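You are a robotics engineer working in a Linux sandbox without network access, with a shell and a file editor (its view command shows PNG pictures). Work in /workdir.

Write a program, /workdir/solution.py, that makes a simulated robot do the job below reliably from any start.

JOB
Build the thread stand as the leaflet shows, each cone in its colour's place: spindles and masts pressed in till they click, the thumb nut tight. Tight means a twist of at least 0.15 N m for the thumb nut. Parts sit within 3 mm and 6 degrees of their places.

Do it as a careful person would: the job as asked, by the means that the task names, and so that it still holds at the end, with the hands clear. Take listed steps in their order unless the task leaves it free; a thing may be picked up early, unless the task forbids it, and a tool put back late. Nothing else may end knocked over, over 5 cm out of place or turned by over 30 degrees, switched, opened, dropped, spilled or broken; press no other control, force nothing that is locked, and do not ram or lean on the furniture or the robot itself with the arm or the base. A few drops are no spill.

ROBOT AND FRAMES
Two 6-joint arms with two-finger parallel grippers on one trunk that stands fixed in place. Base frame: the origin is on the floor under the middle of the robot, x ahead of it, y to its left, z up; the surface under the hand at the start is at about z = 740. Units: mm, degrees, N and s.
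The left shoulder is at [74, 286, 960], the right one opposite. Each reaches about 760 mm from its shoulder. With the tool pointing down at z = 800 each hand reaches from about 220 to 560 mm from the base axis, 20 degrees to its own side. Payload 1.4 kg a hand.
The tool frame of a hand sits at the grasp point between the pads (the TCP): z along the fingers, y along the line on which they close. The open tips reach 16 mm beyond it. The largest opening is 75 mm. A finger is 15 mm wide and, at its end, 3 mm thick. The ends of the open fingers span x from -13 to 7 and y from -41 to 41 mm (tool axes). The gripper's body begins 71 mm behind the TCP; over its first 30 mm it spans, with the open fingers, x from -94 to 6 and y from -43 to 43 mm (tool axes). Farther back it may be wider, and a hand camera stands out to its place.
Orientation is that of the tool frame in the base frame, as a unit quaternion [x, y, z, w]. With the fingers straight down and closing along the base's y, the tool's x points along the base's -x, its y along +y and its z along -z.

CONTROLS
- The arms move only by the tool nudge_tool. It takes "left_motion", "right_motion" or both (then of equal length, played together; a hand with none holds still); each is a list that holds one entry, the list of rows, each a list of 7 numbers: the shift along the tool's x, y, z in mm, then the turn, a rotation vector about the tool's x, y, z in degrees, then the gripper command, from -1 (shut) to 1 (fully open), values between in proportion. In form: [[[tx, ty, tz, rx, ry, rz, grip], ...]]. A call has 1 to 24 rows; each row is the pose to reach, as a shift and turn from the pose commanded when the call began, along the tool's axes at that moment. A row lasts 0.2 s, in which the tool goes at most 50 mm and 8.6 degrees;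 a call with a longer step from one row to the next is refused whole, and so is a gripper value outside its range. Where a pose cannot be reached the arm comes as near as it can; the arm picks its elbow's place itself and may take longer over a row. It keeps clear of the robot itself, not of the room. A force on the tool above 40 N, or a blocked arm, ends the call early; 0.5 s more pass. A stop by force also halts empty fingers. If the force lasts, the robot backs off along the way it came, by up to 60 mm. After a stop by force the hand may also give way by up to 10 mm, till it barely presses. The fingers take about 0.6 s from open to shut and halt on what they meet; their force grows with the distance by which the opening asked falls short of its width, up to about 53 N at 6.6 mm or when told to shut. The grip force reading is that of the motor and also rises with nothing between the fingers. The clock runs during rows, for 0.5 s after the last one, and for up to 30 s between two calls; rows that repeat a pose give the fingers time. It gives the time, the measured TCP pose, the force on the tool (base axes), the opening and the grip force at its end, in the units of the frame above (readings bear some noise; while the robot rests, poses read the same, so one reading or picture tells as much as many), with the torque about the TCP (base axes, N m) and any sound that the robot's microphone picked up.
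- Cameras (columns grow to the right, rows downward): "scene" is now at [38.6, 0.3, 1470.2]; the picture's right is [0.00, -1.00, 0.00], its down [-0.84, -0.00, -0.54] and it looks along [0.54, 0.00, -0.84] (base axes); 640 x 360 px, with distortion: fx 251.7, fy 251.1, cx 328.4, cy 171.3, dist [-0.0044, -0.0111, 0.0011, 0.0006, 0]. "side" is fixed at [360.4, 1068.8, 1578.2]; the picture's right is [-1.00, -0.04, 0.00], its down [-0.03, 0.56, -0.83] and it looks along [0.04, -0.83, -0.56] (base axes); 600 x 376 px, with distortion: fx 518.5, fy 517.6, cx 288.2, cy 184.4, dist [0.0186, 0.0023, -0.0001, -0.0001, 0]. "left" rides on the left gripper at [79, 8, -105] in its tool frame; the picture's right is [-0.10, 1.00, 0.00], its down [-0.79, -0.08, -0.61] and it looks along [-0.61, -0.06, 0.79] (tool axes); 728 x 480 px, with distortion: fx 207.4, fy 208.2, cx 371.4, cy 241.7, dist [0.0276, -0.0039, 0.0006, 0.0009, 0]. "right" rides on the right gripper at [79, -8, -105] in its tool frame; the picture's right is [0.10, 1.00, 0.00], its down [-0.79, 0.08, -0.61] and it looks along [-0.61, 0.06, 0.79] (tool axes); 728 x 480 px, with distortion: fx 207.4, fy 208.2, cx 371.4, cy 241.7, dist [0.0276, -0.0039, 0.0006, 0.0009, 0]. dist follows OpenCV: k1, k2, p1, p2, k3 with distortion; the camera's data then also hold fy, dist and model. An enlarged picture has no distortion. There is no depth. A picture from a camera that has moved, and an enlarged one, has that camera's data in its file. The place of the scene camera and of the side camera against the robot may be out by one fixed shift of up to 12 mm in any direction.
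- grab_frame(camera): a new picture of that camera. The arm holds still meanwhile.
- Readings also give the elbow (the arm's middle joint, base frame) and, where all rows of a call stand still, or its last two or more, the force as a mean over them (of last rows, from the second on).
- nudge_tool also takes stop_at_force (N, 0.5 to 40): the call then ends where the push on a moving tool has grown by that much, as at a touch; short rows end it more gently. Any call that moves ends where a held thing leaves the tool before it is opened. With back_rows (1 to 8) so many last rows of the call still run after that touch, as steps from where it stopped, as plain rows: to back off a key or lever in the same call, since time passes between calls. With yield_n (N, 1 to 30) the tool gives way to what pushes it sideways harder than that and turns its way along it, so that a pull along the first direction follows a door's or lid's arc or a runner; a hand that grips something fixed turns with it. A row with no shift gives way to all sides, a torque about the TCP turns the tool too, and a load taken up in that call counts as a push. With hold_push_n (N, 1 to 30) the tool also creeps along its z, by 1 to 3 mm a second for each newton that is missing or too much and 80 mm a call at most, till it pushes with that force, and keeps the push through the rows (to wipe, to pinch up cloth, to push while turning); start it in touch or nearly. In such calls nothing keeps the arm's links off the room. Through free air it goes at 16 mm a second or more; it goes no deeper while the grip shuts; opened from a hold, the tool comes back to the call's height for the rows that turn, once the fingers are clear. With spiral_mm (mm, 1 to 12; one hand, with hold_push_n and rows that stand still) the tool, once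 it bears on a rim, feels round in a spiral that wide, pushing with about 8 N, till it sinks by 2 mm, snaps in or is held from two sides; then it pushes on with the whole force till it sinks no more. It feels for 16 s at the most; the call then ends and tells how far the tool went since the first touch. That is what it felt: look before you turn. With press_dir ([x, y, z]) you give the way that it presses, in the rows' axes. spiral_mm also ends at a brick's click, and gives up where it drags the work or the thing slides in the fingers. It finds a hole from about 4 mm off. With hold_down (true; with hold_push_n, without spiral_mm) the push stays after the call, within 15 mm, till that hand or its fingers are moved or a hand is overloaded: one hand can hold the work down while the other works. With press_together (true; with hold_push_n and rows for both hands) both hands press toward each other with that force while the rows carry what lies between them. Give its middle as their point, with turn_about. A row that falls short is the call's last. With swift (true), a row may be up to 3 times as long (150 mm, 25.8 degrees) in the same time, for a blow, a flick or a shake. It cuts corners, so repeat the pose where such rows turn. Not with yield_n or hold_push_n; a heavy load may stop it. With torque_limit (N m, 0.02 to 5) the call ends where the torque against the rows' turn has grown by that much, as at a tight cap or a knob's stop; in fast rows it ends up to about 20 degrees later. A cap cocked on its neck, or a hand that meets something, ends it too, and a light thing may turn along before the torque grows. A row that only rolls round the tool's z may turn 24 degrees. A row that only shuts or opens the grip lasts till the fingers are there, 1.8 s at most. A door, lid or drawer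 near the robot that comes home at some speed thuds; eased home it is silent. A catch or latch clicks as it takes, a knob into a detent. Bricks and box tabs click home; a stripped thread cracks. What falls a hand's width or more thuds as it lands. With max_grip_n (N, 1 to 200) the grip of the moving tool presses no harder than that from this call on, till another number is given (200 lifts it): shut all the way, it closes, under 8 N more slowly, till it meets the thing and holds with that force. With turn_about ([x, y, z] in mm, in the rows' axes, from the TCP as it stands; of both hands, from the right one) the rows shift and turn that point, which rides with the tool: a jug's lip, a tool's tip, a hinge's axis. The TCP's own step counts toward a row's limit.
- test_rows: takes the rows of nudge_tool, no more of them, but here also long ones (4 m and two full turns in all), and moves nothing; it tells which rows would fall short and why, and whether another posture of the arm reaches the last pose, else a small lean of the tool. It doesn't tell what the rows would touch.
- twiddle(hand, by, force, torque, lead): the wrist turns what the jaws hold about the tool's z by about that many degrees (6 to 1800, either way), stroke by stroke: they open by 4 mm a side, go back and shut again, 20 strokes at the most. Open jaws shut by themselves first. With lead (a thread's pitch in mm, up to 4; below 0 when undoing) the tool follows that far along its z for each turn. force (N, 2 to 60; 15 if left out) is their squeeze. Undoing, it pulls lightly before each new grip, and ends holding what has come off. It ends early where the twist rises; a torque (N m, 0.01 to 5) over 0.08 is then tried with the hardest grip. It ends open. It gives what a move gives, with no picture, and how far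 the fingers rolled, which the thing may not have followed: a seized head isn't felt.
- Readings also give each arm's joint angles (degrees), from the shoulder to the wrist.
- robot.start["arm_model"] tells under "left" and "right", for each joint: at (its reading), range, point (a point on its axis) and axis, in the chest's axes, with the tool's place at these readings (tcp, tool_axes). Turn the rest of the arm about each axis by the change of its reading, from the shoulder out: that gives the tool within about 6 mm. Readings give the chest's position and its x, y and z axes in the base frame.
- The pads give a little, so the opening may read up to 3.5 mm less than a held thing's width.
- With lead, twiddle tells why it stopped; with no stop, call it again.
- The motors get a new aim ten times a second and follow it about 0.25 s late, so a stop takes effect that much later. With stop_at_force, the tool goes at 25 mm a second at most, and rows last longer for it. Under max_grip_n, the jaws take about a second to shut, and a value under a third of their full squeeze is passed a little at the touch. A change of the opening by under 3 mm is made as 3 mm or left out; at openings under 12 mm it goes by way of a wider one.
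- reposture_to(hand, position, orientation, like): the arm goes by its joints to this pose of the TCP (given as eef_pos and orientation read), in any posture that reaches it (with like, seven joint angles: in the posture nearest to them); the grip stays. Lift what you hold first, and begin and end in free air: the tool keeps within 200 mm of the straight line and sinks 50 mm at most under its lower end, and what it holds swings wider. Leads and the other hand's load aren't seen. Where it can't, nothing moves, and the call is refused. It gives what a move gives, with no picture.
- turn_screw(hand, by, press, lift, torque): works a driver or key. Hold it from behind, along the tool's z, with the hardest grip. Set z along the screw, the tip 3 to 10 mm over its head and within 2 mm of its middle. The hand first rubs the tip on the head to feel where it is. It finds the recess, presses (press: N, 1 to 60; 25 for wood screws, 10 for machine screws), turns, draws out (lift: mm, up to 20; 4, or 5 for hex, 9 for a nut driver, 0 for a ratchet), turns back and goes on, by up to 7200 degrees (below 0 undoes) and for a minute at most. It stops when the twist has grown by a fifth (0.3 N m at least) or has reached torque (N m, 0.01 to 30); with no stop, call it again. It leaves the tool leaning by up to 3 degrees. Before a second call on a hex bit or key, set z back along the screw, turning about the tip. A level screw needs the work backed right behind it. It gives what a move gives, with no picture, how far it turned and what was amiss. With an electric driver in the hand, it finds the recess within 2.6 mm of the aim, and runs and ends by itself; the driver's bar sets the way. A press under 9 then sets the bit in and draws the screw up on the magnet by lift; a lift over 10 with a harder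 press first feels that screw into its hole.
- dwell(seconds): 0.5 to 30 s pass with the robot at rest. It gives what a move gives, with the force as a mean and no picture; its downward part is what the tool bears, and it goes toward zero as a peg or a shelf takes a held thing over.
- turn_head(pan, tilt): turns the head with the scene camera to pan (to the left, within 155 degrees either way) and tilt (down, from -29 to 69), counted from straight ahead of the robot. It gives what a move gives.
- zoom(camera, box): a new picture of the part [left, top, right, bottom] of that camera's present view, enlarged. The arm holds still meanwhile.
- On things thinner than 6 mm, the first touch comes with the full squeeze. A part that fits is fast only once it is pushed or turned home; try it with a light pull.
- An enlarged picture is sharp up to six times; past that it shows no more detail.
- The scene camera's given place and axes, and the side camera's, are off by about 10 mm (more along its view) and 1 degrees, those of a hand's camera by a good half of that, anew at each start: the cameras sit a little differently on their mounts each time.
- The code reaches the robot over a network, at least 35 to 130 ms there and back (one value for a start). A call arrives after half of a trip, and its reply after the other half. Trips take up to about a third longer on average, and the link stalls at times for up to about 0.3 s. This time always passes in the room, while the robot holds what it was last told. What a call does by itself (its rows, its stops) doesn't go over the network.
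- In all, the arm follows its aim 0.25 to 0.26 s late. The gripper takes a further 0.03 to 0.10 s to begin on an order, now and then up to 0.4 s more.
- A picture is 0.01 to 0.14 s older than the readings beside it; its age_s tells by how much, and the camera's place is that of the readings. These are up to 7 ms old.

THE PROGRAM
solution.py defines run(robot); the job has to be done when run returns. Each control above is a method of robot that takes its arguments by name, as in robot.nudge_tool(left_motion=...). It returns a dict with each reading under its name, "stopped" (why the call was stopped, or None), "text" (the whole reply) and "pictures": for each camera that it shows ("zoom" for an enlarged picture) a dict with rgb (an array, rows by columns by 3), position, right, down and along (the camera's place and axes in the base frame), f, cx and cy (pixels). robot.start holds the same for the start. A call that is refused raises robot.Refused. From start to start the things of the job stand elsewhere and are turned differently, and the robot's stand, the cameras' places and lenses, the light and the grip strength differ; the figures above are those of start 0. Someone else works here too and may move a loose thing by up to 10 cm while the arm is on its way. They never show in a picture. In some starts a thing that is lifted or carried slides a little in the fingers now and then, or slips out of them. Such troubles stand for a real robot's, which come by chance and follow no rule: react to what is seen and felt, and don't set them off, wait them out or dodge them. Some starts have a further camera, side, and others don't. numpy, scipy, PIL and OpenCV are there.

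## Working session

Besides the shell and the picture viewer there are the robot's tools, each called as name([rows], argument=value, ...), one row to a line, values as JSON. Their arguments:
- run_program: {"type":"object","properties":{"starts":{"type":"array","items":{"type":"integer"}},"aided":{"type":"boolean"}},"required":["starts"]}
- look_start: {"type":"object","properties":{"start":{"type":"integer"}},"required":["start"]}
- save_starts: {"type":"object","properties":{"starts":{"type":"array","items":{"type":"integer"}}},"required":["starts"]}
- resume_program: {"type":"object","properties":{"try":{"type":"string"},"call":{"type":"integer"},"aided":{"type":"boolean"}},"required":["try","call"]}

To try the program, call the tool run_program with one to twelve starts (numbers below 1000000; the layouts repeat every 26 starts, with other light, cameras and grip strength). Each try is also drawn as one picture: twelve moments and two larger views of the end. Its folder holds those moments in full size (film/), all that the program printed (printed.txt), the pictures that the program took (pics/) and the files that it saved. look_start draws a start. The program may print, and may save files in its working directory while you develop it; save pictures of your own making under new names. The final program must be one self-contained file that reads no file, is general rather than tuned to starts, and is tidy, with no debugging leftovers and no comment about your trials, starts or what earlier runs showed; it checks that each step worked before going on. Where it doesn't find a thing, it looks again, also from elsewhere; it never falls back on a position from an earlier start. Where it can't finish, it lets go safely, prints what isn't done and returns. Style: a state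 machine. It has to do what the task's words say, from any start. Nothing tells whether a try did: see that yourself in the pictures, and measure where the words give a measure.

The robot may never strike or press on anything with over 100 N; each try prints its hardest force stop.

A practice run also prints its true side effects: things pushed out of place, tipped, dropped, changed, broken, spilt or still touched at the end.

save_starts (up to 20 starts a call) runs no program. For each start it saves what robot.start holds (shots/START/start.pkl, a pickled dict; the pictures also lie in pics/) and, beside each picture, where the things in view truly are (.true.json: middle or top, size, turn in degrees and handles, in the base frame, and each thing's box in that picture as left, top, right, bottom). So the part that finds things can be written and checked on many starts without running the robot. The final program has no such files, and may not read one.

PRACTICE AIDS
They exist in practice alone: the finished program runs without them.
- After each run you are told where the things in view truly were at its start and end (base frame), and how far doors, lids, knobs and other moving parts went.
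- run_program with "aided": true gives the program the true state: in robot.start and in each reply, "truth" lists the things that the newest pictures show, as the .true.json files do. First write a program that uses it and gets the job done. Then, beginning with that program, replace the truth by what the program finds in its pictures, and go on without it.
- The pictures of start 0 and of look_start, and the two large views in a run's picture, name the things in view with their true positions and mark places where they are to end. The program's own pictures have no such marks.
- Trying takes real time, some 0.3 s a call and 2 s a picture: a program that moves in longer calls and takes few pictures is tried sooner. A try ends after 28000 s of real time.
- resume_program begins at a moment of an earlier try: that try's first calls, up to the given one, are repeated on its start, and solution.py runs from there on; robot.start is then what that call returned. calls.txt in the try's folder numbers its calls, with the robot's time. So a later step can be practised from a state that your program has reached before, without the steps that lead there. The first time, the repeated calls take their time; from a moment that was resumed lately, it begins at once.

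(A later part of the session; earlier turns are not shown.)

```bash
cd /workdir; cat src/45_robot.py src/50_world.py
```

```text
# ---------------------------------------------------------------- the robot

OPEN = 75.0


def finger_balls():
    """Centres and radii of balls that fill a finger whose inner face is y = 0."""
    balls = []
    for z, back, thick in ((14.4, -6, 2.4), (10, -9, 3), (5, -13.5, 4), (0, -18, 5), (-6, -23.5, 6), (-13, -30, 7),
                           (-21, -37, 10), (-30, -45, 14), (-41, -56, 19), (-56, -70, 24)):
        r = thick / 2
        count = int(np.ceil((6.3 - back - thick) / max(thick, 5))) + 1
        balls += [(x, r, z, r) for x in np.linspace(back + r, 6.3 - r, count)]
    return np.array(balls)


def palm_balls():
    x, y, z = grid(np.linspace(-89, 1, 8), np.linspace(-38, 38, 7), (-72, -84, -96))
    shell = (z == -72) | (x == 1) | (np.abs(y) == 38)
    motor = [(-44, 0, z, 34) for z in (-120, -150, -180)]
    stick = [(x, 0, -112, 8) for x in (15, 30, 45, 60)]
    return np.vstack([np.c_[x, y, z, np.full(len(x), 6.0)][shell], motor, stick])


FINGER_BALLS, PALM_BALLS = finger_balls(), palm_balls()


class Link:
    """Passes calls to the robot and its readings on to the arms."""

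    def __init__(self, robot):
        self.robot = robot
        self.reading = robot.start
        self.heard = []
        self.arms = [Arm(self, 'left', 1), Arm(self, 'right', -1)]

    def call(self, control, **arguments):
        try:
            reply = getattr(self.robot, control)(**arguments)
        except self.robot.Refused as refusal:
            raise Setback(f'{control} was refused: {refusal}') from None
        dev_call(self, control, arguments, reply)  #DEV
        self.heard += [line for line in reply['text'].splitlines() if line.startswith('heard')]
        if 'left_eef_pos' in reply:
            self.reading = reply
            for arm in self.arms:
                arm.update()
        return reply


class Camera:
    def __init__(self, link, name, eye, picture):
        self.link, self.name, self.eye = link, name, eye
        self.field = View(picture, eye)

    def whole(self):
        return View(self.link.call('grab_frame', camera=self.name)['pictures'][self.name], self.eye)

    def zoom(self, middle, half):
        middle = np.clip(middle, half, self.field.size - half)
        box = [float(v) for v in (*(middle - half), *(middle + half))]
        return self.link.call('zoom', camera=self.name, box=box)['pictures']['zoom']

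    def window(self, points, border):
        """The corners of the picture's part that holds these points and so many millimetres round them."""
        uv, depth = self.field.project(points)
        border = border * self.field.f[0] / max(depth.min(), 50)
        return np.clip([uv.min(0) - border, uv.max(0) + border], 0, self.field.size)

    def closeup(self, points, border=0.0):
        low, high = self.window(points, border)
        share = np.clip(((high - low) / self.field.size).max(), 1 / 6, 1)
        return self.whole() if share > 0.84 else View(self.zoom((low + high) / 2, self.field.size / 2 * share), self.eye)

    def mosaic(self, points, focal=1300.0):
        """One sharp picture of all these points, put together from enlarged ones."""
        low, high = self.window(points, 0)
        power = focal / self.field.f[0]
        half = self.field.size / power / 2
        counts = np.ceil((high - low) / (2 * half - 4)).astype(int)
        centre = (self.field.c - low - 2) * power
        size = tuple(int(v) for v in (high - low - 4) * power)
        total = np.zeros((size[1], size[0], 4), np.float32)
        for middle in np.transpose(grid(*[np.linspace(a, b, n) for a, b, n in zip(low + half, high - half, counts)])):
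            tile = View(self.zoom(middle, half), self.eye)
            fade = np.outer(*[np.minimum(np.arange(n) + 1, n - np.arange(n)).clip(0, 40) for n in tile.size[::-1]])
            scale = focal / tile.f[0]
            place = np.c_[np.eye(2) * scale, centre + PIXEL_ORIGIN - scale * tile.c]
            total += cv2.warpAffine(np.float32(np.dstack([tile.rgb * fade[..., None], fade])), place, size)
        rgb = np.uint8(total[..., :3] / np.maximum(total[..., 3:], 1e-3) + 0.5)
        return View(dict(rgb=rgb, f=focal, cx=centre[0], cy=centre[1]), self.eye)


class Arm:
    """One arm: its readings, its true pose as far as known, and its motions."""

    def __init__(self, link, name, side):
        self.link, self.name, self.side = link, name, side
        self.q = self.joints()
        picture = link.reading['pictures'][name]
        self.model = Calibration(side, inv(self.read_pose()) @ camera_pose(picture), self.q)
        self.order = self.q.copy()
        self.adrift = True
        self.droop = np.zeros(6)
        self.rubbing = np.zeros(6)
        self.grip = 1.0
        self.load = self.hold = None
        self.way_out = None
        self.eye = Body('lens', np.eye(4))
        self.tool = Body('palm', np.eye(4), self.eye)
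        self.fingers = [Body(kind, np.eye(4), self.tool) for kind in ('finger', 'thumb')]
        self.camera = Camera(link, name, self.eye, picture)
        self.update()

    def read(self, what):
        return np.array(self.link.reading[f'{self.name}_{what}'], float)

    def read_pose(self):
        return frame(Rotation.from_quat(self.read('orientation')).as_matrix(), self.read('eef_pos'))

    def joints(self):
        """The joint angles, made finer by the other readings."""
        q = self.read('joint angles')[[0, 1, 3, 4, 5, 6]]
        tool, points, _ = skeleton(self.side, q)
        elbow = jacobian(self.side, q, points[2])[:3] * (1, 1, 0, 0, 0, 0)
        J = np.vstack([np.eye(6), jacobian(self.side, q, tool[:3, 3]), elbow])
        misfit = np.r_[np.zeros(6), change(tool, self.read_pose()), self.read('elbow') - points[2]]
        noise = np.repeat([0.03, 0.1, 0.05, 0.1], [6, 3, 3, 3])
        return q + np.linalg.lstsq(J / noise[:, None], misfit / noise, rcond=None)[0]

    def update(self):
        self.q = self.joints()
        self.gap = float(self.read('finger_gap'))
        self.eye.pose = self.model.camera(self.q)
        self.tool.local = inv(self.model.mount())
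        for finger, side in zip(self.fingers, (1, -1)):
            finger.local = shift(y=side * self.gap / 2)

    @property
    def root(self):
        return self.model.joints(self.q)[0]

    @property
    def bodies(self):
        return [self.eye, self.tool, *self.fingers]

    def limbs(self):
        """The arm's links as bodies."""
        points = self.model.joints(self.q)
        cube = np.array(list(itertools.product((-38, 38), repeat=3)))
        return [Body('limb', np.eye(4), shape=Shape().solid(np.vstack([a + cube, b + cube])))
                for a, b in zip(points[1:4], points[2:5])]

    def hand_balls(self, gap):
        """Balls (centre and radius, tool axes) that fill the hand at this opening."""
        finger = FINGER_BALLS + (0, gap / 2, 0, 0)
        lens = np.r_[apply(self.model.mount(), (0, 0, -8)), 19]
        return np.vstack([finger, finger * (1, -1, 1, 1), PALM_BALLS, lens])

    def balls(self, q, gap, carried=None):
        """World balls of arm, hand and load (points in tool axes) for each of the postures q."""
        hand = self.hand_balls(gap)
        if carried is not None:
            hand = np.vstack([hand, np.c_[carried, np.zeros(len(carried))]])
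        joints = self.model.joints(q)
        limb = [joints[:, k] + (joints[:, k + 1] - joints[:, k]) * t
                for k, count in ((2, 6), (3, 2)) for t in np.linspace(0, 1, count)]
        centres = np.concatenate([apply(self.model.tool(q), hand[:, :3]), np.stack(limb, 1)], 1)
        return centres, np.r_[hand[:, 3], np.full(len(limb), 42.0)]

    def play(self, orders, **options):
        """Sends joint orders, one for each row; steps too long for a row are divided."""
        orders = np.vstack([self.order, orders])
        tools = forward(self.side, orders)
        steps = change(tools[:-1], tools[1:])
        parts = np.maximum(norm(steps[:, :3], axis=1) / 42, norm(steps[:, 3:], axis=1) / 7.8).astype(int) + 1
        orders = np.vstack([np.linspace(a, b, n + 1)[1:] for a, b, n in zip(orders, orders[1:], parts)])
        for first in range(0, len(orders), 24):
            rows = orders[first:first + 24]
            steps = inv(forward(self.side, self.order)) @ forward(self.side, rows)
            steps = np.c_[steps[:, :3, 3], rotvec(steps[:, :3, :3]), np.full(len(rows), self.grip)]
            reply = self.link.call('nudge_tool', **{f'{self.name}_motion': [steps.tolist()]}, **options)
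            self.order = rows[-1].copy()
            if reply['stopped'] or 'out of reach' in reply['text']:
                self.order = self.q + self.droop
                self.adrift = True
                raise Setback(f'the {self.name} arm was stopped: {reply["stopped"] or "out of reach"}')

    def anchor(self):
        """In free air, makes sure that the robot's commanded pose is the one that the rows count from."""
        self.order = np.clip(self.q, LOWEST, HIGHEST)
        pose = forward(self.side, self.order)
        self.link.call('reposture_to', hand=self.name, position=pose[:3, 3].tolist(),
                       orientation=Rotation.from_matrix(pose[:3, :3]).as_quat().tolist(),
                       like=np.insert(self.order, 2, 0).tolist())
        self.droop = np.zeros(6)
        self.adrift = False

    def paced(self, waypoints, pace):
        """Postures along the waypoints, a row apart at this pace (mm a row), with a gentle start and end."""
        dense = [waypoints[:1]]
        for a, b in zip(waypoints, waypoints[1:]):
            dense.append(np.linspace(a, b, int(np.abs(b - a).max()) + 2)[1:])
        dense = np.vstack(dense)
        tools = forward(self.side, dense)
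        step = change(tools[:-1], tools[1:])
        effort = np.max([norm(step[:, :3], axis=1), 5.2 * norm(step[:, 3:], axis=1),
                         4.5 * np.abs(np.diff(dense, axis=0)).max(1)], axis=0)
        way = np.r_[0, np.cumsum(effort + 1e-9)] / pace
        count = int(way[-1]) + 3
        stride = np.minimum(1, np.minimum(np.arange(1, count + 1), np.arange(count, 0, -1)) / 2)
        marks = np.cumsum(stride) / stride.sum() * way[-1]
        return np.stack([np.interp(marks, way, column) for column in dense.T], 1)

    def drive(self, path, strain=0.0):
        """Goes through these postures, a row each, making up for the joints' droop and friction."""
        if slack(path).min() < -3:
            raise Setback(f'the {self.name} arm cannot reach')
        lags = []
        for step in np.diff(np.vstack([self.q, path]), axis=0):
            self.rubbing = np.clip(self.rubbing + step / 0.15, -1, 1)
            lags.append(FRICTION_LAG * self.rubbing)
        orders = path + self.droop + np.array(lags) + strain
        self.play(np.vstack([orders, orders[-1:]]))

    def follow(self, waypoints, pace=38.0, free=True, corners=False):
        """Goes along the waypoints, slowly if they are corners; in free air, what it falls short by is learnt as droop."""
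        start, path = self.q, np.vstack([self.q, waypoints])
        legs = [path[k:k + 2] for k in range(len(waypoints))] if corners else [path]
        self.drive(np.vstack([self.paced(leg, pace) for leg in legs]))
        if free:
            trust = np.clip(0.4 + np.abs(waypoints[-1] - start).max() / 40, 0, 0.8)
            J = self.model.jacobian(self.q, self.tool.at) * np.repeat([1, 3], 3)[:, None]
            short = np.linalg.solve(J.T @ J + 0.4 * np.eye(6), J.T @ J @ (waypoints[-1] - self.q))
            self.droop = self.droop + trust * short
            self.droop /= max(1.0, np.abs(self.droop).max() / 1.5)

    def line(self, pose, start=None):
        """Postures that take the tool straight to this pose."""
        start = self.tool.pose if start is None else start
        d = change(start, pose)
        return self.model.solve(between(start, pose, int(max(norm(d[:3]) / 8, norm(d[3:]) / 3)) + 1))

    def glide(self, pose, pace=12.0, free=True):
        path = self.line(pose)
        if slack(path).min() < -3:
            raise Setback(f'the {self.name} arm cannot reach')
        self.follow(path, pace, free)

    def miss(self, pose, point):
        """How far a point that rides with the tool is from where this tool pose would put it."""
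        return apply(pose @ inv(self.tool.pose), point) - point

    def settle(self, pose, point=None, within=1.0, tries=4):
        """Corrects the tool's pose till the point, as it rides with the tool, is near enough to its place."""
        local = np.zeros(3) if point is None else apply(inv(self.tool.pose), point)
        for _ in range(tries):
            if norm(self.miss(pose, apply(self.tool.pose, local)) * (1, 1, 0.6)) < within:
                return True
            self.glide(pose)
        return norm(self.miss(pose, apply(self.tool.pose, local)) * (1, 1, 0.6)) < within

    def set_gap(self, width):
        """The fingers go to this opening with the next motion."""
        self.grip = float(np.clip(2 * width / OPEN - 1, -1, 1))

    def open(self, width=OPEN):
        self.set_gap(width)
        self.play(np.array([self.order] * 2))

    def shut(self, force):
        self.grip = -1.0
        self.play(np.array([self.order] * 3), max_grip_n=force)

    def strain(self, q, force, point, torque=(0, 0, 0)):
        """How far the orders must lie beyond posture q for the joints' springs to put this load on the work."""
        J = self.model.jacobian(q, point)
        return (np.asarray(force, float) @ J[:3] * 0.18 / np.pi + np.asarray(torque, float) @ J[3:]) / STIFFNESS

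    def lean(self, q, force, point, torque=(0, 0, 0)):
        """From posture q, loads the work with a force (N, at the point) and a torque (N m)."""
        orders = self.paced(np.array([self.order, q + self.droop + self.strain(q, force, point, torque)]), 10.0)
        self.play(np.vstack([orders, orders[-1:]]))

    def relax(self):
        """Takes the load off whatever the hand touches."""
        self.lean(self.q, np.zeros(3), self.tool.at)

    def withdraw(self):
        """Leaves the narrow place that the hand is in."""
        if self.way_out is not None:
            pose, self.way_out = self.way_out, None
            path = self.line(pose)
            if (slack(path) > -3).any():
                self.follow(path[slack(path) > -3], 8.0 if self.load else 16.0, free=not self.load)
# ---------------------------------------------------------------- the scene as far as it is known

BASE_STILL = spread((0.4, 0.4, 0.01), (0.01, 0.01, 0.15))
BASE_PUSHED = spread((2.5, 2.5, 0.01), (0.01, 0.01, 1.5))
PART_PLAY = spread((1.0, 1.0, 0.7), (0.7, 0.7, 1.0))
GUIDE_PLAY = spread((0.4, 0.4, 1.0), 2.0)
ARM_GAP = 50.0


class World:
    def __init__(self, link):
        self.link = link
        self.arms = link.arms
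        self.room = [Body('table', shift(z=TABLE_TOP)), Body('trunk', np.eye(4))]
        self.head = self.mat = self.base = None
        self.fixtures = []
        self.leaflet = None
        self.parts = []
        self.clutter = []
        self.phantoms = []
        self.base_play = BASE_PUSHED
        self.dice = np.random.default_rng(0)

    def other(self, arm):
        return self.arms[arm is self.arms[0]]

    def things(self):
        return [b for b in (self.mat, self.base, self.leaflet, *self.fixtures, *self.parts, *self.clutter) if b]

    def scenery(self, eye):
        """What may hide something from this eye."""
        bodies = [b for b in self.things() if b.kind != 'clutter']
        for arm in self.arms:
            bodies += [b for b in arm.bodies if b is not eye]
            if arm.eye is not eye:
                bodies += arm.limbs()
        return bodies

    def obstacles(self, arm, but=()):
        return [b for b in (*self.room, *self.things()) if b not in but and not b.rides(arm.eye)]

    def fitted(self):
        return [p for p in self.parts if p.seat]

    def loose(self, name=None):
        return [p for p in self.parts if p.parent is None and name in (None, p.name)]

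    def missing(self, name):
        return sum(n == name for step in LEAFLET for n, _ in step) - sum(p.name == name for p in self.parts)

    def landmarks(self):
        return [b for b in (self.mat, self.base, *self.fixtures, *self.fitted()) if b]

    def fit(self, views, bodies, free):
        pairs = [(v, b) for v in views for b in bodies]
        return Fit(pairs, free, self.scenery)

    def locate(self, views):
        """Finds the hand cameras that took these views, and the base, by the landmarks in them."""
        arms = [a for a in self.arms if any(v.eye is a.eye for v in views)]
        slopes = [a.model.expect(a.q) for a in arms]
        for arm in arms:
            arm.update()
        free = {a.eye: a.model.doubt(H) for a, H in zip(arms, slopes)}
        loose = {p: p.local for p in self.fitted() if not KINDS[p.kind].snaps and any(v.faces(p) for v in views)}
        free.update({self.base: self.base_play, **{p: GUIDE_PLAY for p in loose if p.kind == 'guide'}})
        fit = self.fit(views, self.landmarks(), {**free, **{p: PART_PLAY for p in loose if p not in free}})
        fit.solve(movers=len(free))
        dev_fit('locate', fit)  #DEV
        good = all(support > 0.45 and count > 20 for support, count in map(fit.support, views))
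        if good:
            for arm, H in zip(arms, slopes):
                arm.model.learn(H, *fit.outcome(arm.eye))
            if fit.support(self.base)[1] > 60:
                self.base_play = BASE_STILL
        else:
            fit.move(-fit.offset)
        for part, local in loose.items():
            part.local = local
        for arm in arms:
            arm.update()
        return good

    def gauge(self, views, part, doubt, least=0.5):
        """Corrects a part's pose by these views; tells how well they show it, or zero if not well enough."""
        before, found = part.local, []
        for phase in (0, 11, 22, -11) if part.kind == 'holder' else (0,):
            part.local = before @ spin(phase)
            fit = self.fit(views, [part], {part: doubt}).solve()
            support, count = fit.support()
            found.append((support * (count >= 12), part.local))
        support, pose = max(found, key=lambda entry: entry[0])
        part.local = pose  #DEV
        dev_fit(part.kind, fit)  #DEV
        part.local = pose if support >= least else before
        return support if support >= least else 0.0

    def off_mat(self, points):
        """How far points lie beyond the mat's nearest edge, and the way out over that edge."""
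        local = apply(inv(self.mat.pose), points)[..., :2]
        beyond = np.abs(local) - MAT_HALF
        outward = np.sign(local) * (beyond == beyond.max(-1, keepdims=True))
        return beyond.max(-1), outward @ self.mat.pose[:3, :2].T

    def grounded(self, shape, pose):
        """The pose, raised or lowered till the shape rests on the table, the mat or the base's plate."""
        points = apply(pose, np.vstack([shape.tips, shape.beads]))
        floor = np.where(self.off_mat(points)[0] < -1, MAT_TOP, TABLE_TOP)
        if self.base and shape is not self.base.shape:
            x, y, _ = apply(inv(self.base.pose), points).T
            floor[(np.abs(x - 25) < 62) & (np.abs(y) < 127)] = self.base.at[2] + PLATE_TOP
        return moved(pose, EZ * (floor - points[:, 2]).max())

    def room_at(self, arm, q, gap=None, but=()):
        """The arm's clearance in each of the postures q; the other arm gets a wider berth."""
        carried = arm.load and apply(inv(arm.tool.pose) @ arm.load.pose, arm.load.shape.beads)
        balls, other = arm.balls(np.atleast_2d(q), arm.gap if gap is None else gap, carried), self.other(arm)
        apart = clearance(*balls, [*other.bodies, *other.limbs()], 30 + ARM_GAP) - ARM_GAP
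        return np.minimum(clearance(*balls, self.obstacles(arm, but)), apart)

    def detour(self, arm, start, goal):
        """A random posture that may lead round an obstacle: higher up, and drawn back."""
        draw = self.dice.uniform
        if draw() < 0.5:
            tool = arm.model.tool(start)
            back = unit((arm.root - tool[:3, 3]) * (1, 1, 0)) * draw(0, 120) - tool[:3, 2] * draw(0, 60)
            via = arm.model.solve(moved(tool, (back + EZ * draw(0, 250)) * draw(0.2, 1)))
            if slack(via) > 2:
                return via
        aside = draw((-15, -50, -30, -30, -25, -25), (15, 5, 45, 30, 25, 25)) * draw(0.15, 1)
        return np.clip(start + np.clip(draw(-0.5, 1.5), 0, 1) * (goal - start) + aside, LOWEST + 4, HIGHEST - 4)

    def route(self, arm, goal, margin=14.0):
        """Waypoints that lead to the goal posture clear of everything, or None: two trees grow till they meet."""
        ends = np.array([arm.q, goal])
        spare = np.minimum(self.room_at(arm, ends) - 1.5, margin)

        def free_share(a, b):
            path = np.linspace(a, b, int(np.abs(b - a).max() / 1.2) + 2)
            near = norm(path[:, None] - ends, axis=2)
            free = self.room_at(arm, path) > np.minimum((spare + 0.5 * near).min(1), margin)
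            return 1.0 if free.all() else 0.7 * free.argmin() / len(path)

        def nearest(tree, q):
            return min(tree, key=lambda branch: norm((branch[-1] - q) * (1, 1, 1, 0.6, 0.5, 0.3)))

        def shortened(path):
            rest = path[max(k for k in range(1, len(path)) if k == 1 or free_share(path[0], path[k]) == 1):]
            return rest if len(rest) == 1 else np.vstack([rest[:1], shortened(rest)])

        if free_share(*ends) == 1:
            return ends[1:]
        trees = [[ends[:1]], [ends[1:]]]
        for side in (0, 1) * 200:
            via = self.detour(arm, ends[side], ends[1 - side])
            branch = nearest(trees[side], via)
            step = (via - branch[-1]) * free_share(branch[-1], via)
            if norm(step) > 3:
                branch = np.vstack([branch, branch[-1] + step])
                trees[side].append(branch)
                meeting = nearest(trees[1 - side], branch[-1])
                if free_share(branch[-1], meeting[-1]) == 1:
                    return shortened(np.vstack([branch, meeting[::-1]])[::1 - 2 * side])
        return None

    def travel(self, arm, goal, waypoints=None):
        if waypoints is None and slack(goal) > -3:
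            waypoints = self.route(arm, goal)
        if waypoints is None:
            raise Setback(f'no free way for the {arm.name} arm')
        arm.follow(waypoints, 26.0 if arm.load else 38.0, corners=True)
        if arm.adrift:
            arm.anchor()
            arm.follow([goal])

    def approach(self, arm, tool):
        """Takes a hand to this pose, with the other arm out of the way."""
        self.park(self.other(arm))
        self.travel(arm, arm.model.solve(tool))

    def park(self, arm):
        goal = inverse(arm.side, frame(aimed(40 * arm.side, 65), (270, 500 * arm.side, 1030)))
        if np.abs(goal - arm.q).max() > 4:
            self.travel(arm, goal)

    def lookouts(self, arm, points, across=None, dips=(5, 55), distances=(150, 360), may_hide=0.0, count=4000):
        """Postures from which the arm's camera sees the points, the best first; if asked, from across a direction."""
        centre, draw = points.mean(0), self.dice.uniform
        towards = bearing(centre - arm.root) + draw(-85, 85, count)
        dip, distance = draw(*dips, count), draw(*distances, count)
        R = aimed(towards + draw(-35, 35, count), draw(15, 85, count), draw(-45, 45, count) * draw(0, 2, count))
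        eyes = centre - aimed(towards, dip)[:, :, 2] * distance[:, None]
        q = np.vstack([arm.q, arm.model.solve(frame(R, eyes - R @ arm.model.mount()[:3, 3]))])
        q = q[(slack(q) > 4) | (np.arange(len(q)) == 0)]
        cameras = arm.model.camera(q)
        local = apply(inv(cameras), points)
        framed = (np.abs(local[..., :2]) < local[..., 2:] * (1.3, 0.9)).all((1, 2))
        sight = centre - cameras[:, :3, 3]
        framed &= angle(sight, EZ) - 90 > dips[0] - 15
        cost = norm(sight, axis=1) / 150 + np.sqrt(norm(q - arm.q, axis=1)) / 12 + angle(sight, cameras[:, :3, 2]) / 60
        if across is not None:
            cost += 4 * (unit(sight) @ unit(across)) ** 2 + 2 * unit(sight)[:, 2] ** 2
        others = [b for b in self.scenery(arm.eye) if not b.rides(arm.eye)]
        own = [b for b in self.scenery(arm.eye) if b.rides(arm.eye)]
        for k in np.flatnonzero(framed)[np.argsort(cost[framed])][:250]:
            back = arm.eye.pose @ inv(cameras[k])
            lost = hidden(cameras[k, :3, 3], points, others, -0.3) | hidden(arm.eye.at, apply(back, points), own, 4)
            if lost.mean() <= may_hide and self.room_at(arm, q[k])[0] > 24:
                yield q[k]

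    def watch(self, arm, points, **wishes):
        """Takes the arm to a lookout on the points; tells whether there is one."""
        for q in itertools.islice(self.lookouts(arm, points, **wishes), 3):
            if np.array_equal(q, arm.q):
                return True
            waypoints = self.route(arm, q)
            if waypoints is not None:
                self.travel(arm, q, waypoints)
                return True
        return False
```

```bash
cd /workdir; cat src/60_steps.py src/65_nut.py
```

```text
# ---------------------------------------------------------------- handling

class Lost(Setback):
    """A part is not where it was thought to be."""

    def __init__(self, part):
        super().__init__(f'the {part.name} is not where it was last seen')
        self.part = part


EASY_REACH = 597.0
FLEX = 0.4
RESTING = (spread((4, 4, 2.5), (3, 3, 4)), spread((9, 9, 4), (7, 7, 10)))
SEATED = (spread((1.2, 1.2, 3), (2, 2, 1.5)), spread((2, 2, 12), (4, 4, 5)))


def nearest_tool(part, pose, grip, like):
    """The tool's pose with this grip on the part at this pose, spun as its symmetry allows to be most like another."""
    kind = KINDS[part.kind]
    tools = pose @ (spin(np.arange(360.0)) if kind.round else kind.spins) @ grip
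    return tools[np.argmax((tools[:, :3, :3] * like[:3, :3]).sum((1, 2)))]


def clasp(arm):
    """Sets the load squarely between the fingers; returns the doubts that remain, as it may slide and pivot there."""
    part, tool = arm.load, arm.tool.pose
    ideal = nearest_tool(part, part.pose, arm.hold, tool)
    slid = inv(tool) @ ideal
    kept = frame(about(1, rotvec(slid[:3, :3])[1]), slid[:3, 3] * (1, 0, 1))
    part.pose = tool @ kept @ inv(ideal) @ part.pose
    R, rock = tool[:3, :3], 2.0 if KINDS[part.kind].round else 0.4
    G = np.block([[R, np.cross(R.T, part.at - tool[:3, 3]).T * np.pi / 180], [0 * R, R]])
    spun = np.r_[0, 0, 0, part.axis] * 4 * (part.kind == 'holder')
    return [G @ spread((slide, 0.7, slide), (rock, pivot, rock)) @ G.T + np.outer(spun, spun)
            for slide, pivot in ((2, 3), (6, 10))]


def measure(world, views, part, doubts):
    """Corrects a part's pose by the views, searching wider where they do not show it clearly; tells whether they do."""
    before, found = part.local, []
    for doubt in doubts:
        part.local = before
        found.append((world.gauge(views, part, doubt) - 0.08 * len(found), part.local))
        if found[-1][0] > 0.68:
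            break
    support, part.local = max(found, key=lambda entry: entry[0])
    return support > 0


def sight(world, part, arms, points, doubts):
    """Pictures of the points by these arms correct the cameras' poses and the part's."""
    views = [arm.camera.closeup(points, 25) for arm in arms]
    dev_sight(world, part, arms, doubts)  #DEV
    if not world.locate(views):
        world.locate([arm.camera.whole() for arm in arms] + views)
    return measure(world, views, part, doubts)


def come_near(world, reach):
    """Takes the open hand to where its approach begins."""
    reach.arm.set_gap(opening(reach.width))
    world.approach(reach.arm, moved(reach.tool, reach.standoff))


def close_on(body, reach):
    """Brings the open hand round a body that has just been sighted, and grips it."""
    arm = reach.arm
    tool = nearest_tool(body, body.pose, reach.grip, reach.tool)
    off = change(reach.tool, tool)
    say('grip', body.kind, desc(reach), 'shift', off)  #DEV
    if norm(off[:3]) > 10 or norm(off[3:]) > 10:
        raise Setback(f'the {body.kind} lies otherwise than planned for')
    arm.way_out = moved(tool, reach.standoff)
    near = moved(tool, reach.standoff * 0.6)
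    arm.follow(np.vstack([arm.line(near), arm.line(tool, near)]), 14.0)
    arm.settle(tool, within=1.3, tries=3)
    arm.shut(KINDS[body.kind].force)
    say('gap', arm.gap, 'miss', change(tool, arm.tool.pose))  #DEV
    if not -5 < arm.gap - reach.width < 4.5:
        arm.open(opening(reach.width))
        raise Setback(f'the grip on the {body.kind} missed')


def take(world, move):
    """Looks at the part from close by, grips it and lifts it."""
    part, arm = move.part, move.taking.arm
    come_near(world, move.taking)
    if not sight(world, part, [arm], part.corners, RESTING):
        raise Lost(part)
    close_on(part, move.taking)
    part.attach(arm.eye)
    part.sunk, arm.load, arm.hold = 0.0, part, move.taking.grip
    arm.way_out = moved(arm.tool.pose, move.source.rise)
    arm.withdraw()


class Descent:
    """The way of a held part straight down to its place (a Body)."""

    def __init__(self, world, place, reach):
        self.world, self.place, self.reach = world, place, reach
        self.arm, self.part = reach.arm, reach.arm.load
        self.kind = KINDS[self.part.kind]

    @property
    def height(self):
        return self.part.at[2] - self.place.at[2]

    def tool_at(self, height):
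        grip = inv(self.part.pose) @ self.arm.tool.pose
        return nearest_tool(self.part, moved(self.place.pose, EZ * height), grip, self.reach.tool)

    def hover(self, height):
        """Carries the part to this height over its place."""
        self.world.approach(self.arm, self.tool_at(height))

    def line_up(self):
        """Lines the part up by sight, just over the hole or the pin that it goes on."""
        world, arm, kind, part = self.world, self.arm, self.kind, self.part
        self.hover(kind.lead + 10)
        entry = apply(self.place.pose, [(0, 0, kind.lead + z) for z in (1, 3, 5)])
        eyes, ahead = [arm], unit((entry[0] - arm.eye.at) * (1, 1, 0))
        flanks = part.at - 2 * EZ + np.outer((-11, 11), ahead)
        if kind.within < 1.8 and world.watch(world.other(arm), np.vstack([entry, flanks]), across=ahead):
            eyes.append(world.other(arm))
        for _ in range(3):
            if not sight(world, part, eyes, np.vstack([entry, part.corners]), clasp(arm)):
                raise Setback(f'the {part.name} cannot be made out in the hand')
            off = change(arm.tool.pose, self.tool_at(kind.lead + 2.5))
            arm.way_out = self.tool_at(kind.lead + 10)
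            arm.settle(self.tool_at(kind.lead + 2.5), part.at, kind.within * 0.7, 5)
            say('aligned', len(eyes), off, change(self.place.pose, part.pose))  #DEV
            if norm(off[:2]) < 6 and norm(off[3:]) < 4:
                break
        world.park(world.other(arm))

    def push(self, heights, force, offsets=None, twists=None):
        """A row for each height, with a straight downward force and, if given, sideways offsets and twists."""
        arm, count = self.arm, len(heights)
        offsets = np.zeros((count, 3)) if offsets is None else offsets
        twists = np.zeros(count) if twists is None else twists
        tool, pivot = self.tool_at(0), self.place.at
        poses = [moved(turned(tool, EZ * t, pivot), EZ * h + d) for h, d, t in zip(heights, offsets, twists)]
        arm.drive(arm.model.solve(np.array(poses)), arm.strain(arm.q, offsets * 0.08 - EZ * force, self.part.at))
        say('push', force, round(heights[-1], 1), norm(offsets, axis=1).max().round(1), change(self.place.pose, self.part.pose), arm.read('ft_force'))  #DEV

    def circle(self, inner, outer):
        t = np.linspace(0, 1, 23)
        radius = inner + (outer - inner) * t
        twists = 0 * t if self.kind.round else radius * np.sin(t * 2 * np.pi)
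        self.push(np.full(len(t), self.height), 1.5, heading(t * 1080) * radius[:, None], twists)

    def feel(self, level, near):
        """Works the part down to this height with a light push, circling ever wider where it sticks too high."""
        radii, start = [0, 2, 3.5, 5], self.height
        stuck = 0
        while self.height > level + 0.4 and stuck < len(radii):
            before = self.height
            if stuck:
                self.circle(*radii[stuck - 1:stuck + 1])
            else:
                step = min(np.clip(start - before, 3, 22), max(before - level - 3, 0.5))
                self.push(np.linspace(before, before - step, int(step / 5) + 3), 0.9)
            stuck = 0 if before - self.height > 2 else stuck + 1
            if stuck and self.height < level + near:
                break
        return self.height < level + near

    def press(self, snapped):
        """Pushes harder and harder till the part snaps in."""
        arm, posture, point = self.arm, self.arm.q, self.part.at
        self.world.base_play = BASE_PUSHED
        with contextlib.suppress(Setback):
            for force in (8, 13, 18, 23, 28, 33):
                if not snapped():
                    arm.lean(posture, -EZ * force, point)
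                    say('press', force, arm.read('ft_force'), change(self.place.pose, self.part.pose))  #DEV
        arm.lean(posture, -EZ * 0.5, point)
        return snapped()

    def insert(self):
        """Lines the part up and lowers it home; the hand still holds it afterwards."""
        arm, kind, heard = self.arm, self.kind, len(self.arm.link.heard)

        def snapped():
            return any('snap' in sound or 'click' in sound for sound in arm.link.heard[heard:])

        self.line_up()
        arm.glide(self.tool_at(kind.lead - 2.5), 3.0, free=False)
        if kind.free < kind.lead - 5:
            arm.glide(self.tool_at(max(kind.free, self.reach.drop)), 10.0, free=False)
        say('glided', change(self.place.pose, self.part.pose))  #DEV
        home = self.feel(max(self.reach.drop, kind.level), kind.near) and (not kind.snaps or self.press(snapped))
        arm.relax()
        if not home:
            self.world.base_play = BASE_PUSHED
            raise Setback(f'the {self.part.name} does not go into its place')

    def put_down(self):
        """Sets the part down gently."""
        self.hover(20)
        seen = sight(self.world, self.part, [self.arm], self.part.corners, clasp(self.arm))
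        self.arm.way_out = self.tool_at(20)
        self.arm.settle(self.tool_at(4 if seen else 10), self.part.at, 2.0, 2)
        self.push(np.linspace(self.height, -1.5 if seen else 4, 5), 0.8)
        self.arm.relax()

    def release(self, height=0.0):
        """Lets the part go; it is taken to rest this high over its place, spun as it was held."""
        arm, part = self.arm, self.part
        spun = bearing((inv(self.place.pose) @ part.pose)[:3, 0])
        spun -= 0 if self.kind.round else wrap(spun, 360 / len(self.kind.spins))
        part.attach(None)
        part.pose = moved(self.place.pose @ spin(spun), EZ * height)
        arm.load, arm.way_out = None, moved(arm.tool.pose, self.reach.standoff)
        arm.open(opening(self.reach.width))
        arm.withdraw()


def new_target(world, move):
    """Finds a way to put down the held part as it now sits in the fingers: in its seat, or else in a spare place."""
    reach = move.seat and seat_site(world, move.part, move.seat).best()
    if reach:
        move.putting = reach
        return
    sites = sorted(spare_sites(world, move.part), key=lambda site: site.price.min())
    site = next((site for site in sites if site.best()), None)
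    if not site:
        raise Setback(f'there is no place to put the {move.part.name} down')
    move.target, move.putting, move.seat = site, site.best(), None


def rake(world, dish):
    """Draws a dish nearer that lies too far off for a grip, with the shut fingers in it."""
    arm = min(world.arms, key=lambda arm: norm(arm.root - dish.at))
    way = unit((arm.root - dish.at) * (1, 1, 0))
    world.park(world.other(arm))
    azimuth, pitch, roll, inset = grid(bearing(-way) + np.array([-8, 0, 8]), range(25, 46, 5), range(-90, 91, 15), (12, 17, 22))
    R = aimed(azimuth, pitch, roll)
    tips = np.array([(x, y, 15.6) for x in (-5, 6.3) for y in (-2.2, 2.2)]) @ R.transpose(0, 2, 1)
    lowest = tips[np.arange(len(R)), tips[..., 2].argmin(1)]
    tools = frame(R, dish.at + np.outer(inset, way) + EZ * 5 - lowest)
    q = arm.model.solve(np.stack([tools, moved(tools, EZ * 30), moved(tools, way * 50)]))
    room = slack(q).min(0)
    price = 20 / (np.maximum(room, 0) + 3) + (roll / 90) ** 2 + ((inset - 14) / 6) ** 2 + (45 - pitch) / 15
    free = (k for k in np.argsort(price) if room[k] > 0 and world.room_at(arm, q[:, k], 0, but=[dish]).min() > 2)
    best = next(free, None)
    if best is None:
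        raise Setback('a dish is out of reach')
    arm.set_gap(OPEN)
    world.approach(arm, moved(tools[best], EZ * 30))
    planned = dish.at
    if not sight(world, dish, [arm], dish.corners, RESTING):
        raise Lost(dish)
    tool = moved(tools[best], dish.at - planned)
    say('rake', azimuth[best], pitch[best], roll[best], inset[best], room[best], dish.at - planned)  #DEV
    arm.open(0.0)
    arm.settle(moved(tool, EZ * 12), within=2.0, tries=3)
    arm.way_out = moved(tool, way * 25 + EZ * 30)
    for goal in (tool, moved(tool, way * 50)):
        path = arm.paced(np.vstack([arm.q, arm.line(goal)]), 4.0)
        arm.drive(path, arm.strain(path[-1], -EZ * 2.0, dish.at))
        say('raked', change(goal, arm.tool.pose), arm.read('ft_force'))  #DEV
    dish.pose = moved(dish.pose, way * 45)
    arm.way_out = moved(arm.tool.pose, EZ * 35)
    arm.withdraw()


def base_shift(world):
    """The shift that brings the top of the mast within easy reach of an arm; None if it is so already."""
    base = world.base
    ways = np.transpose(grid(range(0, -41, -5), range(-30, 31, 10), 0))
    ways = ways[norm(ways, axis=1) <= 41]
    masts = apply(base.pose, (SOCKET_X, 0, 0)) + np.vstack([np.zeros(3), ways])
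    distances = np.array([norm((masts - arm.root)[:, :2], axis=1) for arm in world.arms])
    say('mast distance', distances[:, 0])  #DEV
    if distances[:, 0].min() < EASY_REACH + 16:
        return None
    stock = np.mean([body.at for body in world.fixtures] or [base.at], axis=0)
    distance = distances[np.argmin(distances[:, 0] + [norm(arm.root - stock) / 10 for arm in world.arms])]
    rim = apply(base.pose, base.shape.edges[::8, :3] * (1, 1, 0) + (0, 0, 5))
    others = [b for b in world.things() if b not in (base, world.mat)]
    room = np.min([clearance(rim + ways[:, None] * share, 0.0, others) for share in (0.5, 1)], axis=0)
    price = np.maximum(distance[1:] - EASY_REACH, 0) + np.maximum(22 - room, 0) * 0.6 + np.abs(ways) @ (0.05, 0.15, 0)
    way = ways[np.argmin(np.where(room > 4, price, np.inf))]
    return way if way.any() else None


def draw_base(world, way):
    """Slides the empty base along the mat by its socket."""
    base = world.base
    reach = Site(world, base, base.pose).best()
    if not reach:
        raise Setback('the base cannot be gripped')
    arm, corners = reach.arm, apply(base.pose, base.shape.tips)
    come_near(world, reach)
    world.locate([arm.camera.closeup(corners, 20)])
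    close_on(base, reach)
    start, pose, force, gone = arm.tool.pose, base.pose, 5.0, 0.0
    world.base_play = spread((6, 6, 0.01), (0.01, 0.01, 4))
    while gone < norm(way) - 3 and force < 25:
        goal = arm.model.solve(moved(start, unit(way) * min(gone + 5, norm(way))))
        arm.lean(goal, unit(way) * force, arm.tool.at)
        before, gone = gone, (arm.tool.at - start[:3, 3]) @ unit(way) - FLEX * force
        force += 2.0 * (gone - before < 3)
        say('draw', force, gone, change(start, arm.tool.pose), arm.read('ft_force'))  #DEV
    arm.relax()
    arm.relax()
    base.pose = moved(pose, (arm.tool.at - start[:3, 3]) * (1, 1, 0))
    arm.way_out = moved(arm.tool.pose, reach.standoff)
    arm.open(opening(reach.width))
    arm.withdraw()
    if not world.locate([arm.camera.whole()]):
        raise Setback('the base is not where it was drawn to')
# ---------------------------------------------------------------- the thumb nut

THREAD_LEAD = 1.0
STROKE, STROKE_GAP = 96.0, 33.0
TIGHT = 0.26


class Screwing:
    """No hand reaches the nut from above, so an arm swings round it in strokes, with the fingers aslant."""

    def __init__(self, world, nut):
        self.world, self.nut = world, nut
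        self.drag = []
        for arm in world.arms:
            world.park(arm)
        _, self.arm, self.pitch, self.first, self.last = max(self.sweeps(), key=lambda sweep: sweep[0], default=[None] * 5)
        if not self.arm:
            raise Setback('no arm can turn the nut')
        self.azimuth = self.first
        say('screwing', self.arm.name, self.pitch, self.first, self.last)  #DEV

    @property
    def height(self):
        return self.nut.at[2] - self.nut.seat.at[2]

    def tools(self, azimuths, pitch, height):
        R = aimed(azimuths, pitch)
        return frame(R, self.nut.seat.at + EZ * (10.5 + height) - R @ np.array([1.0, 0, 6]))

    def sweeps(self):
        """The free arcs of each arm round the nut, with their worth."""
        azimuths = np.arange(-100, 100, 2.5)
        stud = [p for p in self.world.fitted() if p.kind in ('silver mast', 'collar', 'nut')]
        for arm, pitch in itertools.product(self.world.arms, (35, 30, 25, 20, 15)):
            free = np.ones(len(azimuths), bool)
            for height in (-1, 6):
                q = arm.model.solve(self.tools(azimuths, pitch, height))
                free &= (slack(q) > 3) & (np.nan_to_num(q[:, 2]) > 31)
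                if free.any():
                    free[free] = self.world.room_at(arm, q[free], STROKE_GAP, but=stud) > 5
            for run in np.split(np.flatnonzero(free), np.flatnonzero(np.diff(np.flatnonzero(free)) > 1) + 1):
                if len(run) > 20:
                    span, middle = min(np.ptp(azimuths[run]), STROKE), azimuths[run].mean()
                    yield span + 0.5 * pitch, arm, pitch, middle + span / 2, middle - span / 2

    def look(self):
        if not sight(self.world, self.nut, [self.arm], apply(self.nut.seat.pose, [(0, 0, -18), (0, 0, 30)]),
                     [spread((0.4, 0.4, 1.5), 0.4), spread((1, 1, 4), 2)]):
            raise Setback('the nut cannot be made out on its stud')
        say('nut height', round(self.height, 2), change(self.nut.seat.pose, self.nut.pose)[:2], self.arm.link.reading['time'])  #DEV

    def begin(self):
        """Brings the open fingers round the nut."""
        arm, middle = self.arm, (self.first + self.last) / 2
        tool = self.tools(middle, self.pitch, self.height)
        come_near(self.world, Reach(arm, None, 25.0, tool, -40 * tool[:3, 2]))
        self.look()
        tool = self.tools(middle, self.pitch, self.height)
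        arm.way_out = moved(tool, -40 * tool[:3, 2])
        arm.settle(tool, within=1.2, tries=3)
        self.azimuth = middle

    def swing(self, azimuth, pace, push=0.0):
        arm = self.arm
        azimuths = np.linspace(self.azimuth, azimuth, int(abs(azimuth - self.azimuth) / pace) + 2)[1:]
        tools = self.tools(azimuths, self.pitch, max(self.height, 0))
        path = arm.model.solve(tools)
        arm.way_out = moved(tools[len(tools) // 2], 30 * EZ)
        self.azimuth = azimuth
        arm.drive(path, np.array([arm.strain(q, -EZ * push, self.nut.at) for q in path]))
        return float(arm.read('torque')[2])

    def grip(self, force):
        """Swings back with open fingers and grips anew."""
        arm = self.arm
        arm.open(STROKE_GAP)
        self.swing(self.first, 7.5)
        arm.settle(self.tools(self.first, self.pitch, max(self.height, 0)), within=2.0, tries=2)
        arm.shut(force)
        if not 19 < arm.gap < 28:
            raise Setback('the grip on the nut missed')

    def run_down(self):
        """Turns the nut with a light grip till it is down on the collar."""
        advance = THREAD_LEAD * (self.first - self.last) / 360
        stalls = 0
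        while self.height > 0.7 and stalls < (1 if self.height < 2.5 else 4):
            before, count = self.height, int(np.clip(self.height / advance - 1, 2, 5))
            for _ in range(count):
                self.grip(12 + 3 * stalls)
                self.drag.append(self.swing(self.last, 7.5, push=0.5 + stalls))
                self.nut.pose = moved(self.nut.pose, -EZ * advance * 0.8)
            self.arm.open(STROKE_GAP)
            self.look()
            stalls += before - self.height < 0.25 * advance * count
        say('drag', np.array(self.drag))  #DEV
        if self.height > 2.5:
            raise Setback('the nut does not go down its thread')

    def tighten(self):
        """Turns on in small steps till the twist is enough; the grip slips before the thread can suffer."""
        drag, force = (np.median(self.drag) if self.drag else 0.06), 32.0
        for _ in range(14):
            self.grip(force)
            twists = []
            for azimuth in np.arange(self.first - 10, self.last, -10):
                twists.append(self.swing(azimuth, 3.0) - drag)
                if sum(twist > TIGHT for twist in twists) > 1 or twists[-1] > TIGHT + 0.1:
                    say('twists', force, np.array(twists), 'drag', drag)  #DEV
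                    return
            say('twists', force, np.array(twists))  #DEV
            force = min(force + 5 * (max(twists) > TIGHT / 2), 50)
        raise Setback('the nut does not get tight')

    def end(self):
        arm = self.arm
        arm.relax()
        arm.open(opening(25.0))
        arm.way_out = moved(arm.tool.pose, -45 * arm.tool.axis)
        arm.withdraw()
```

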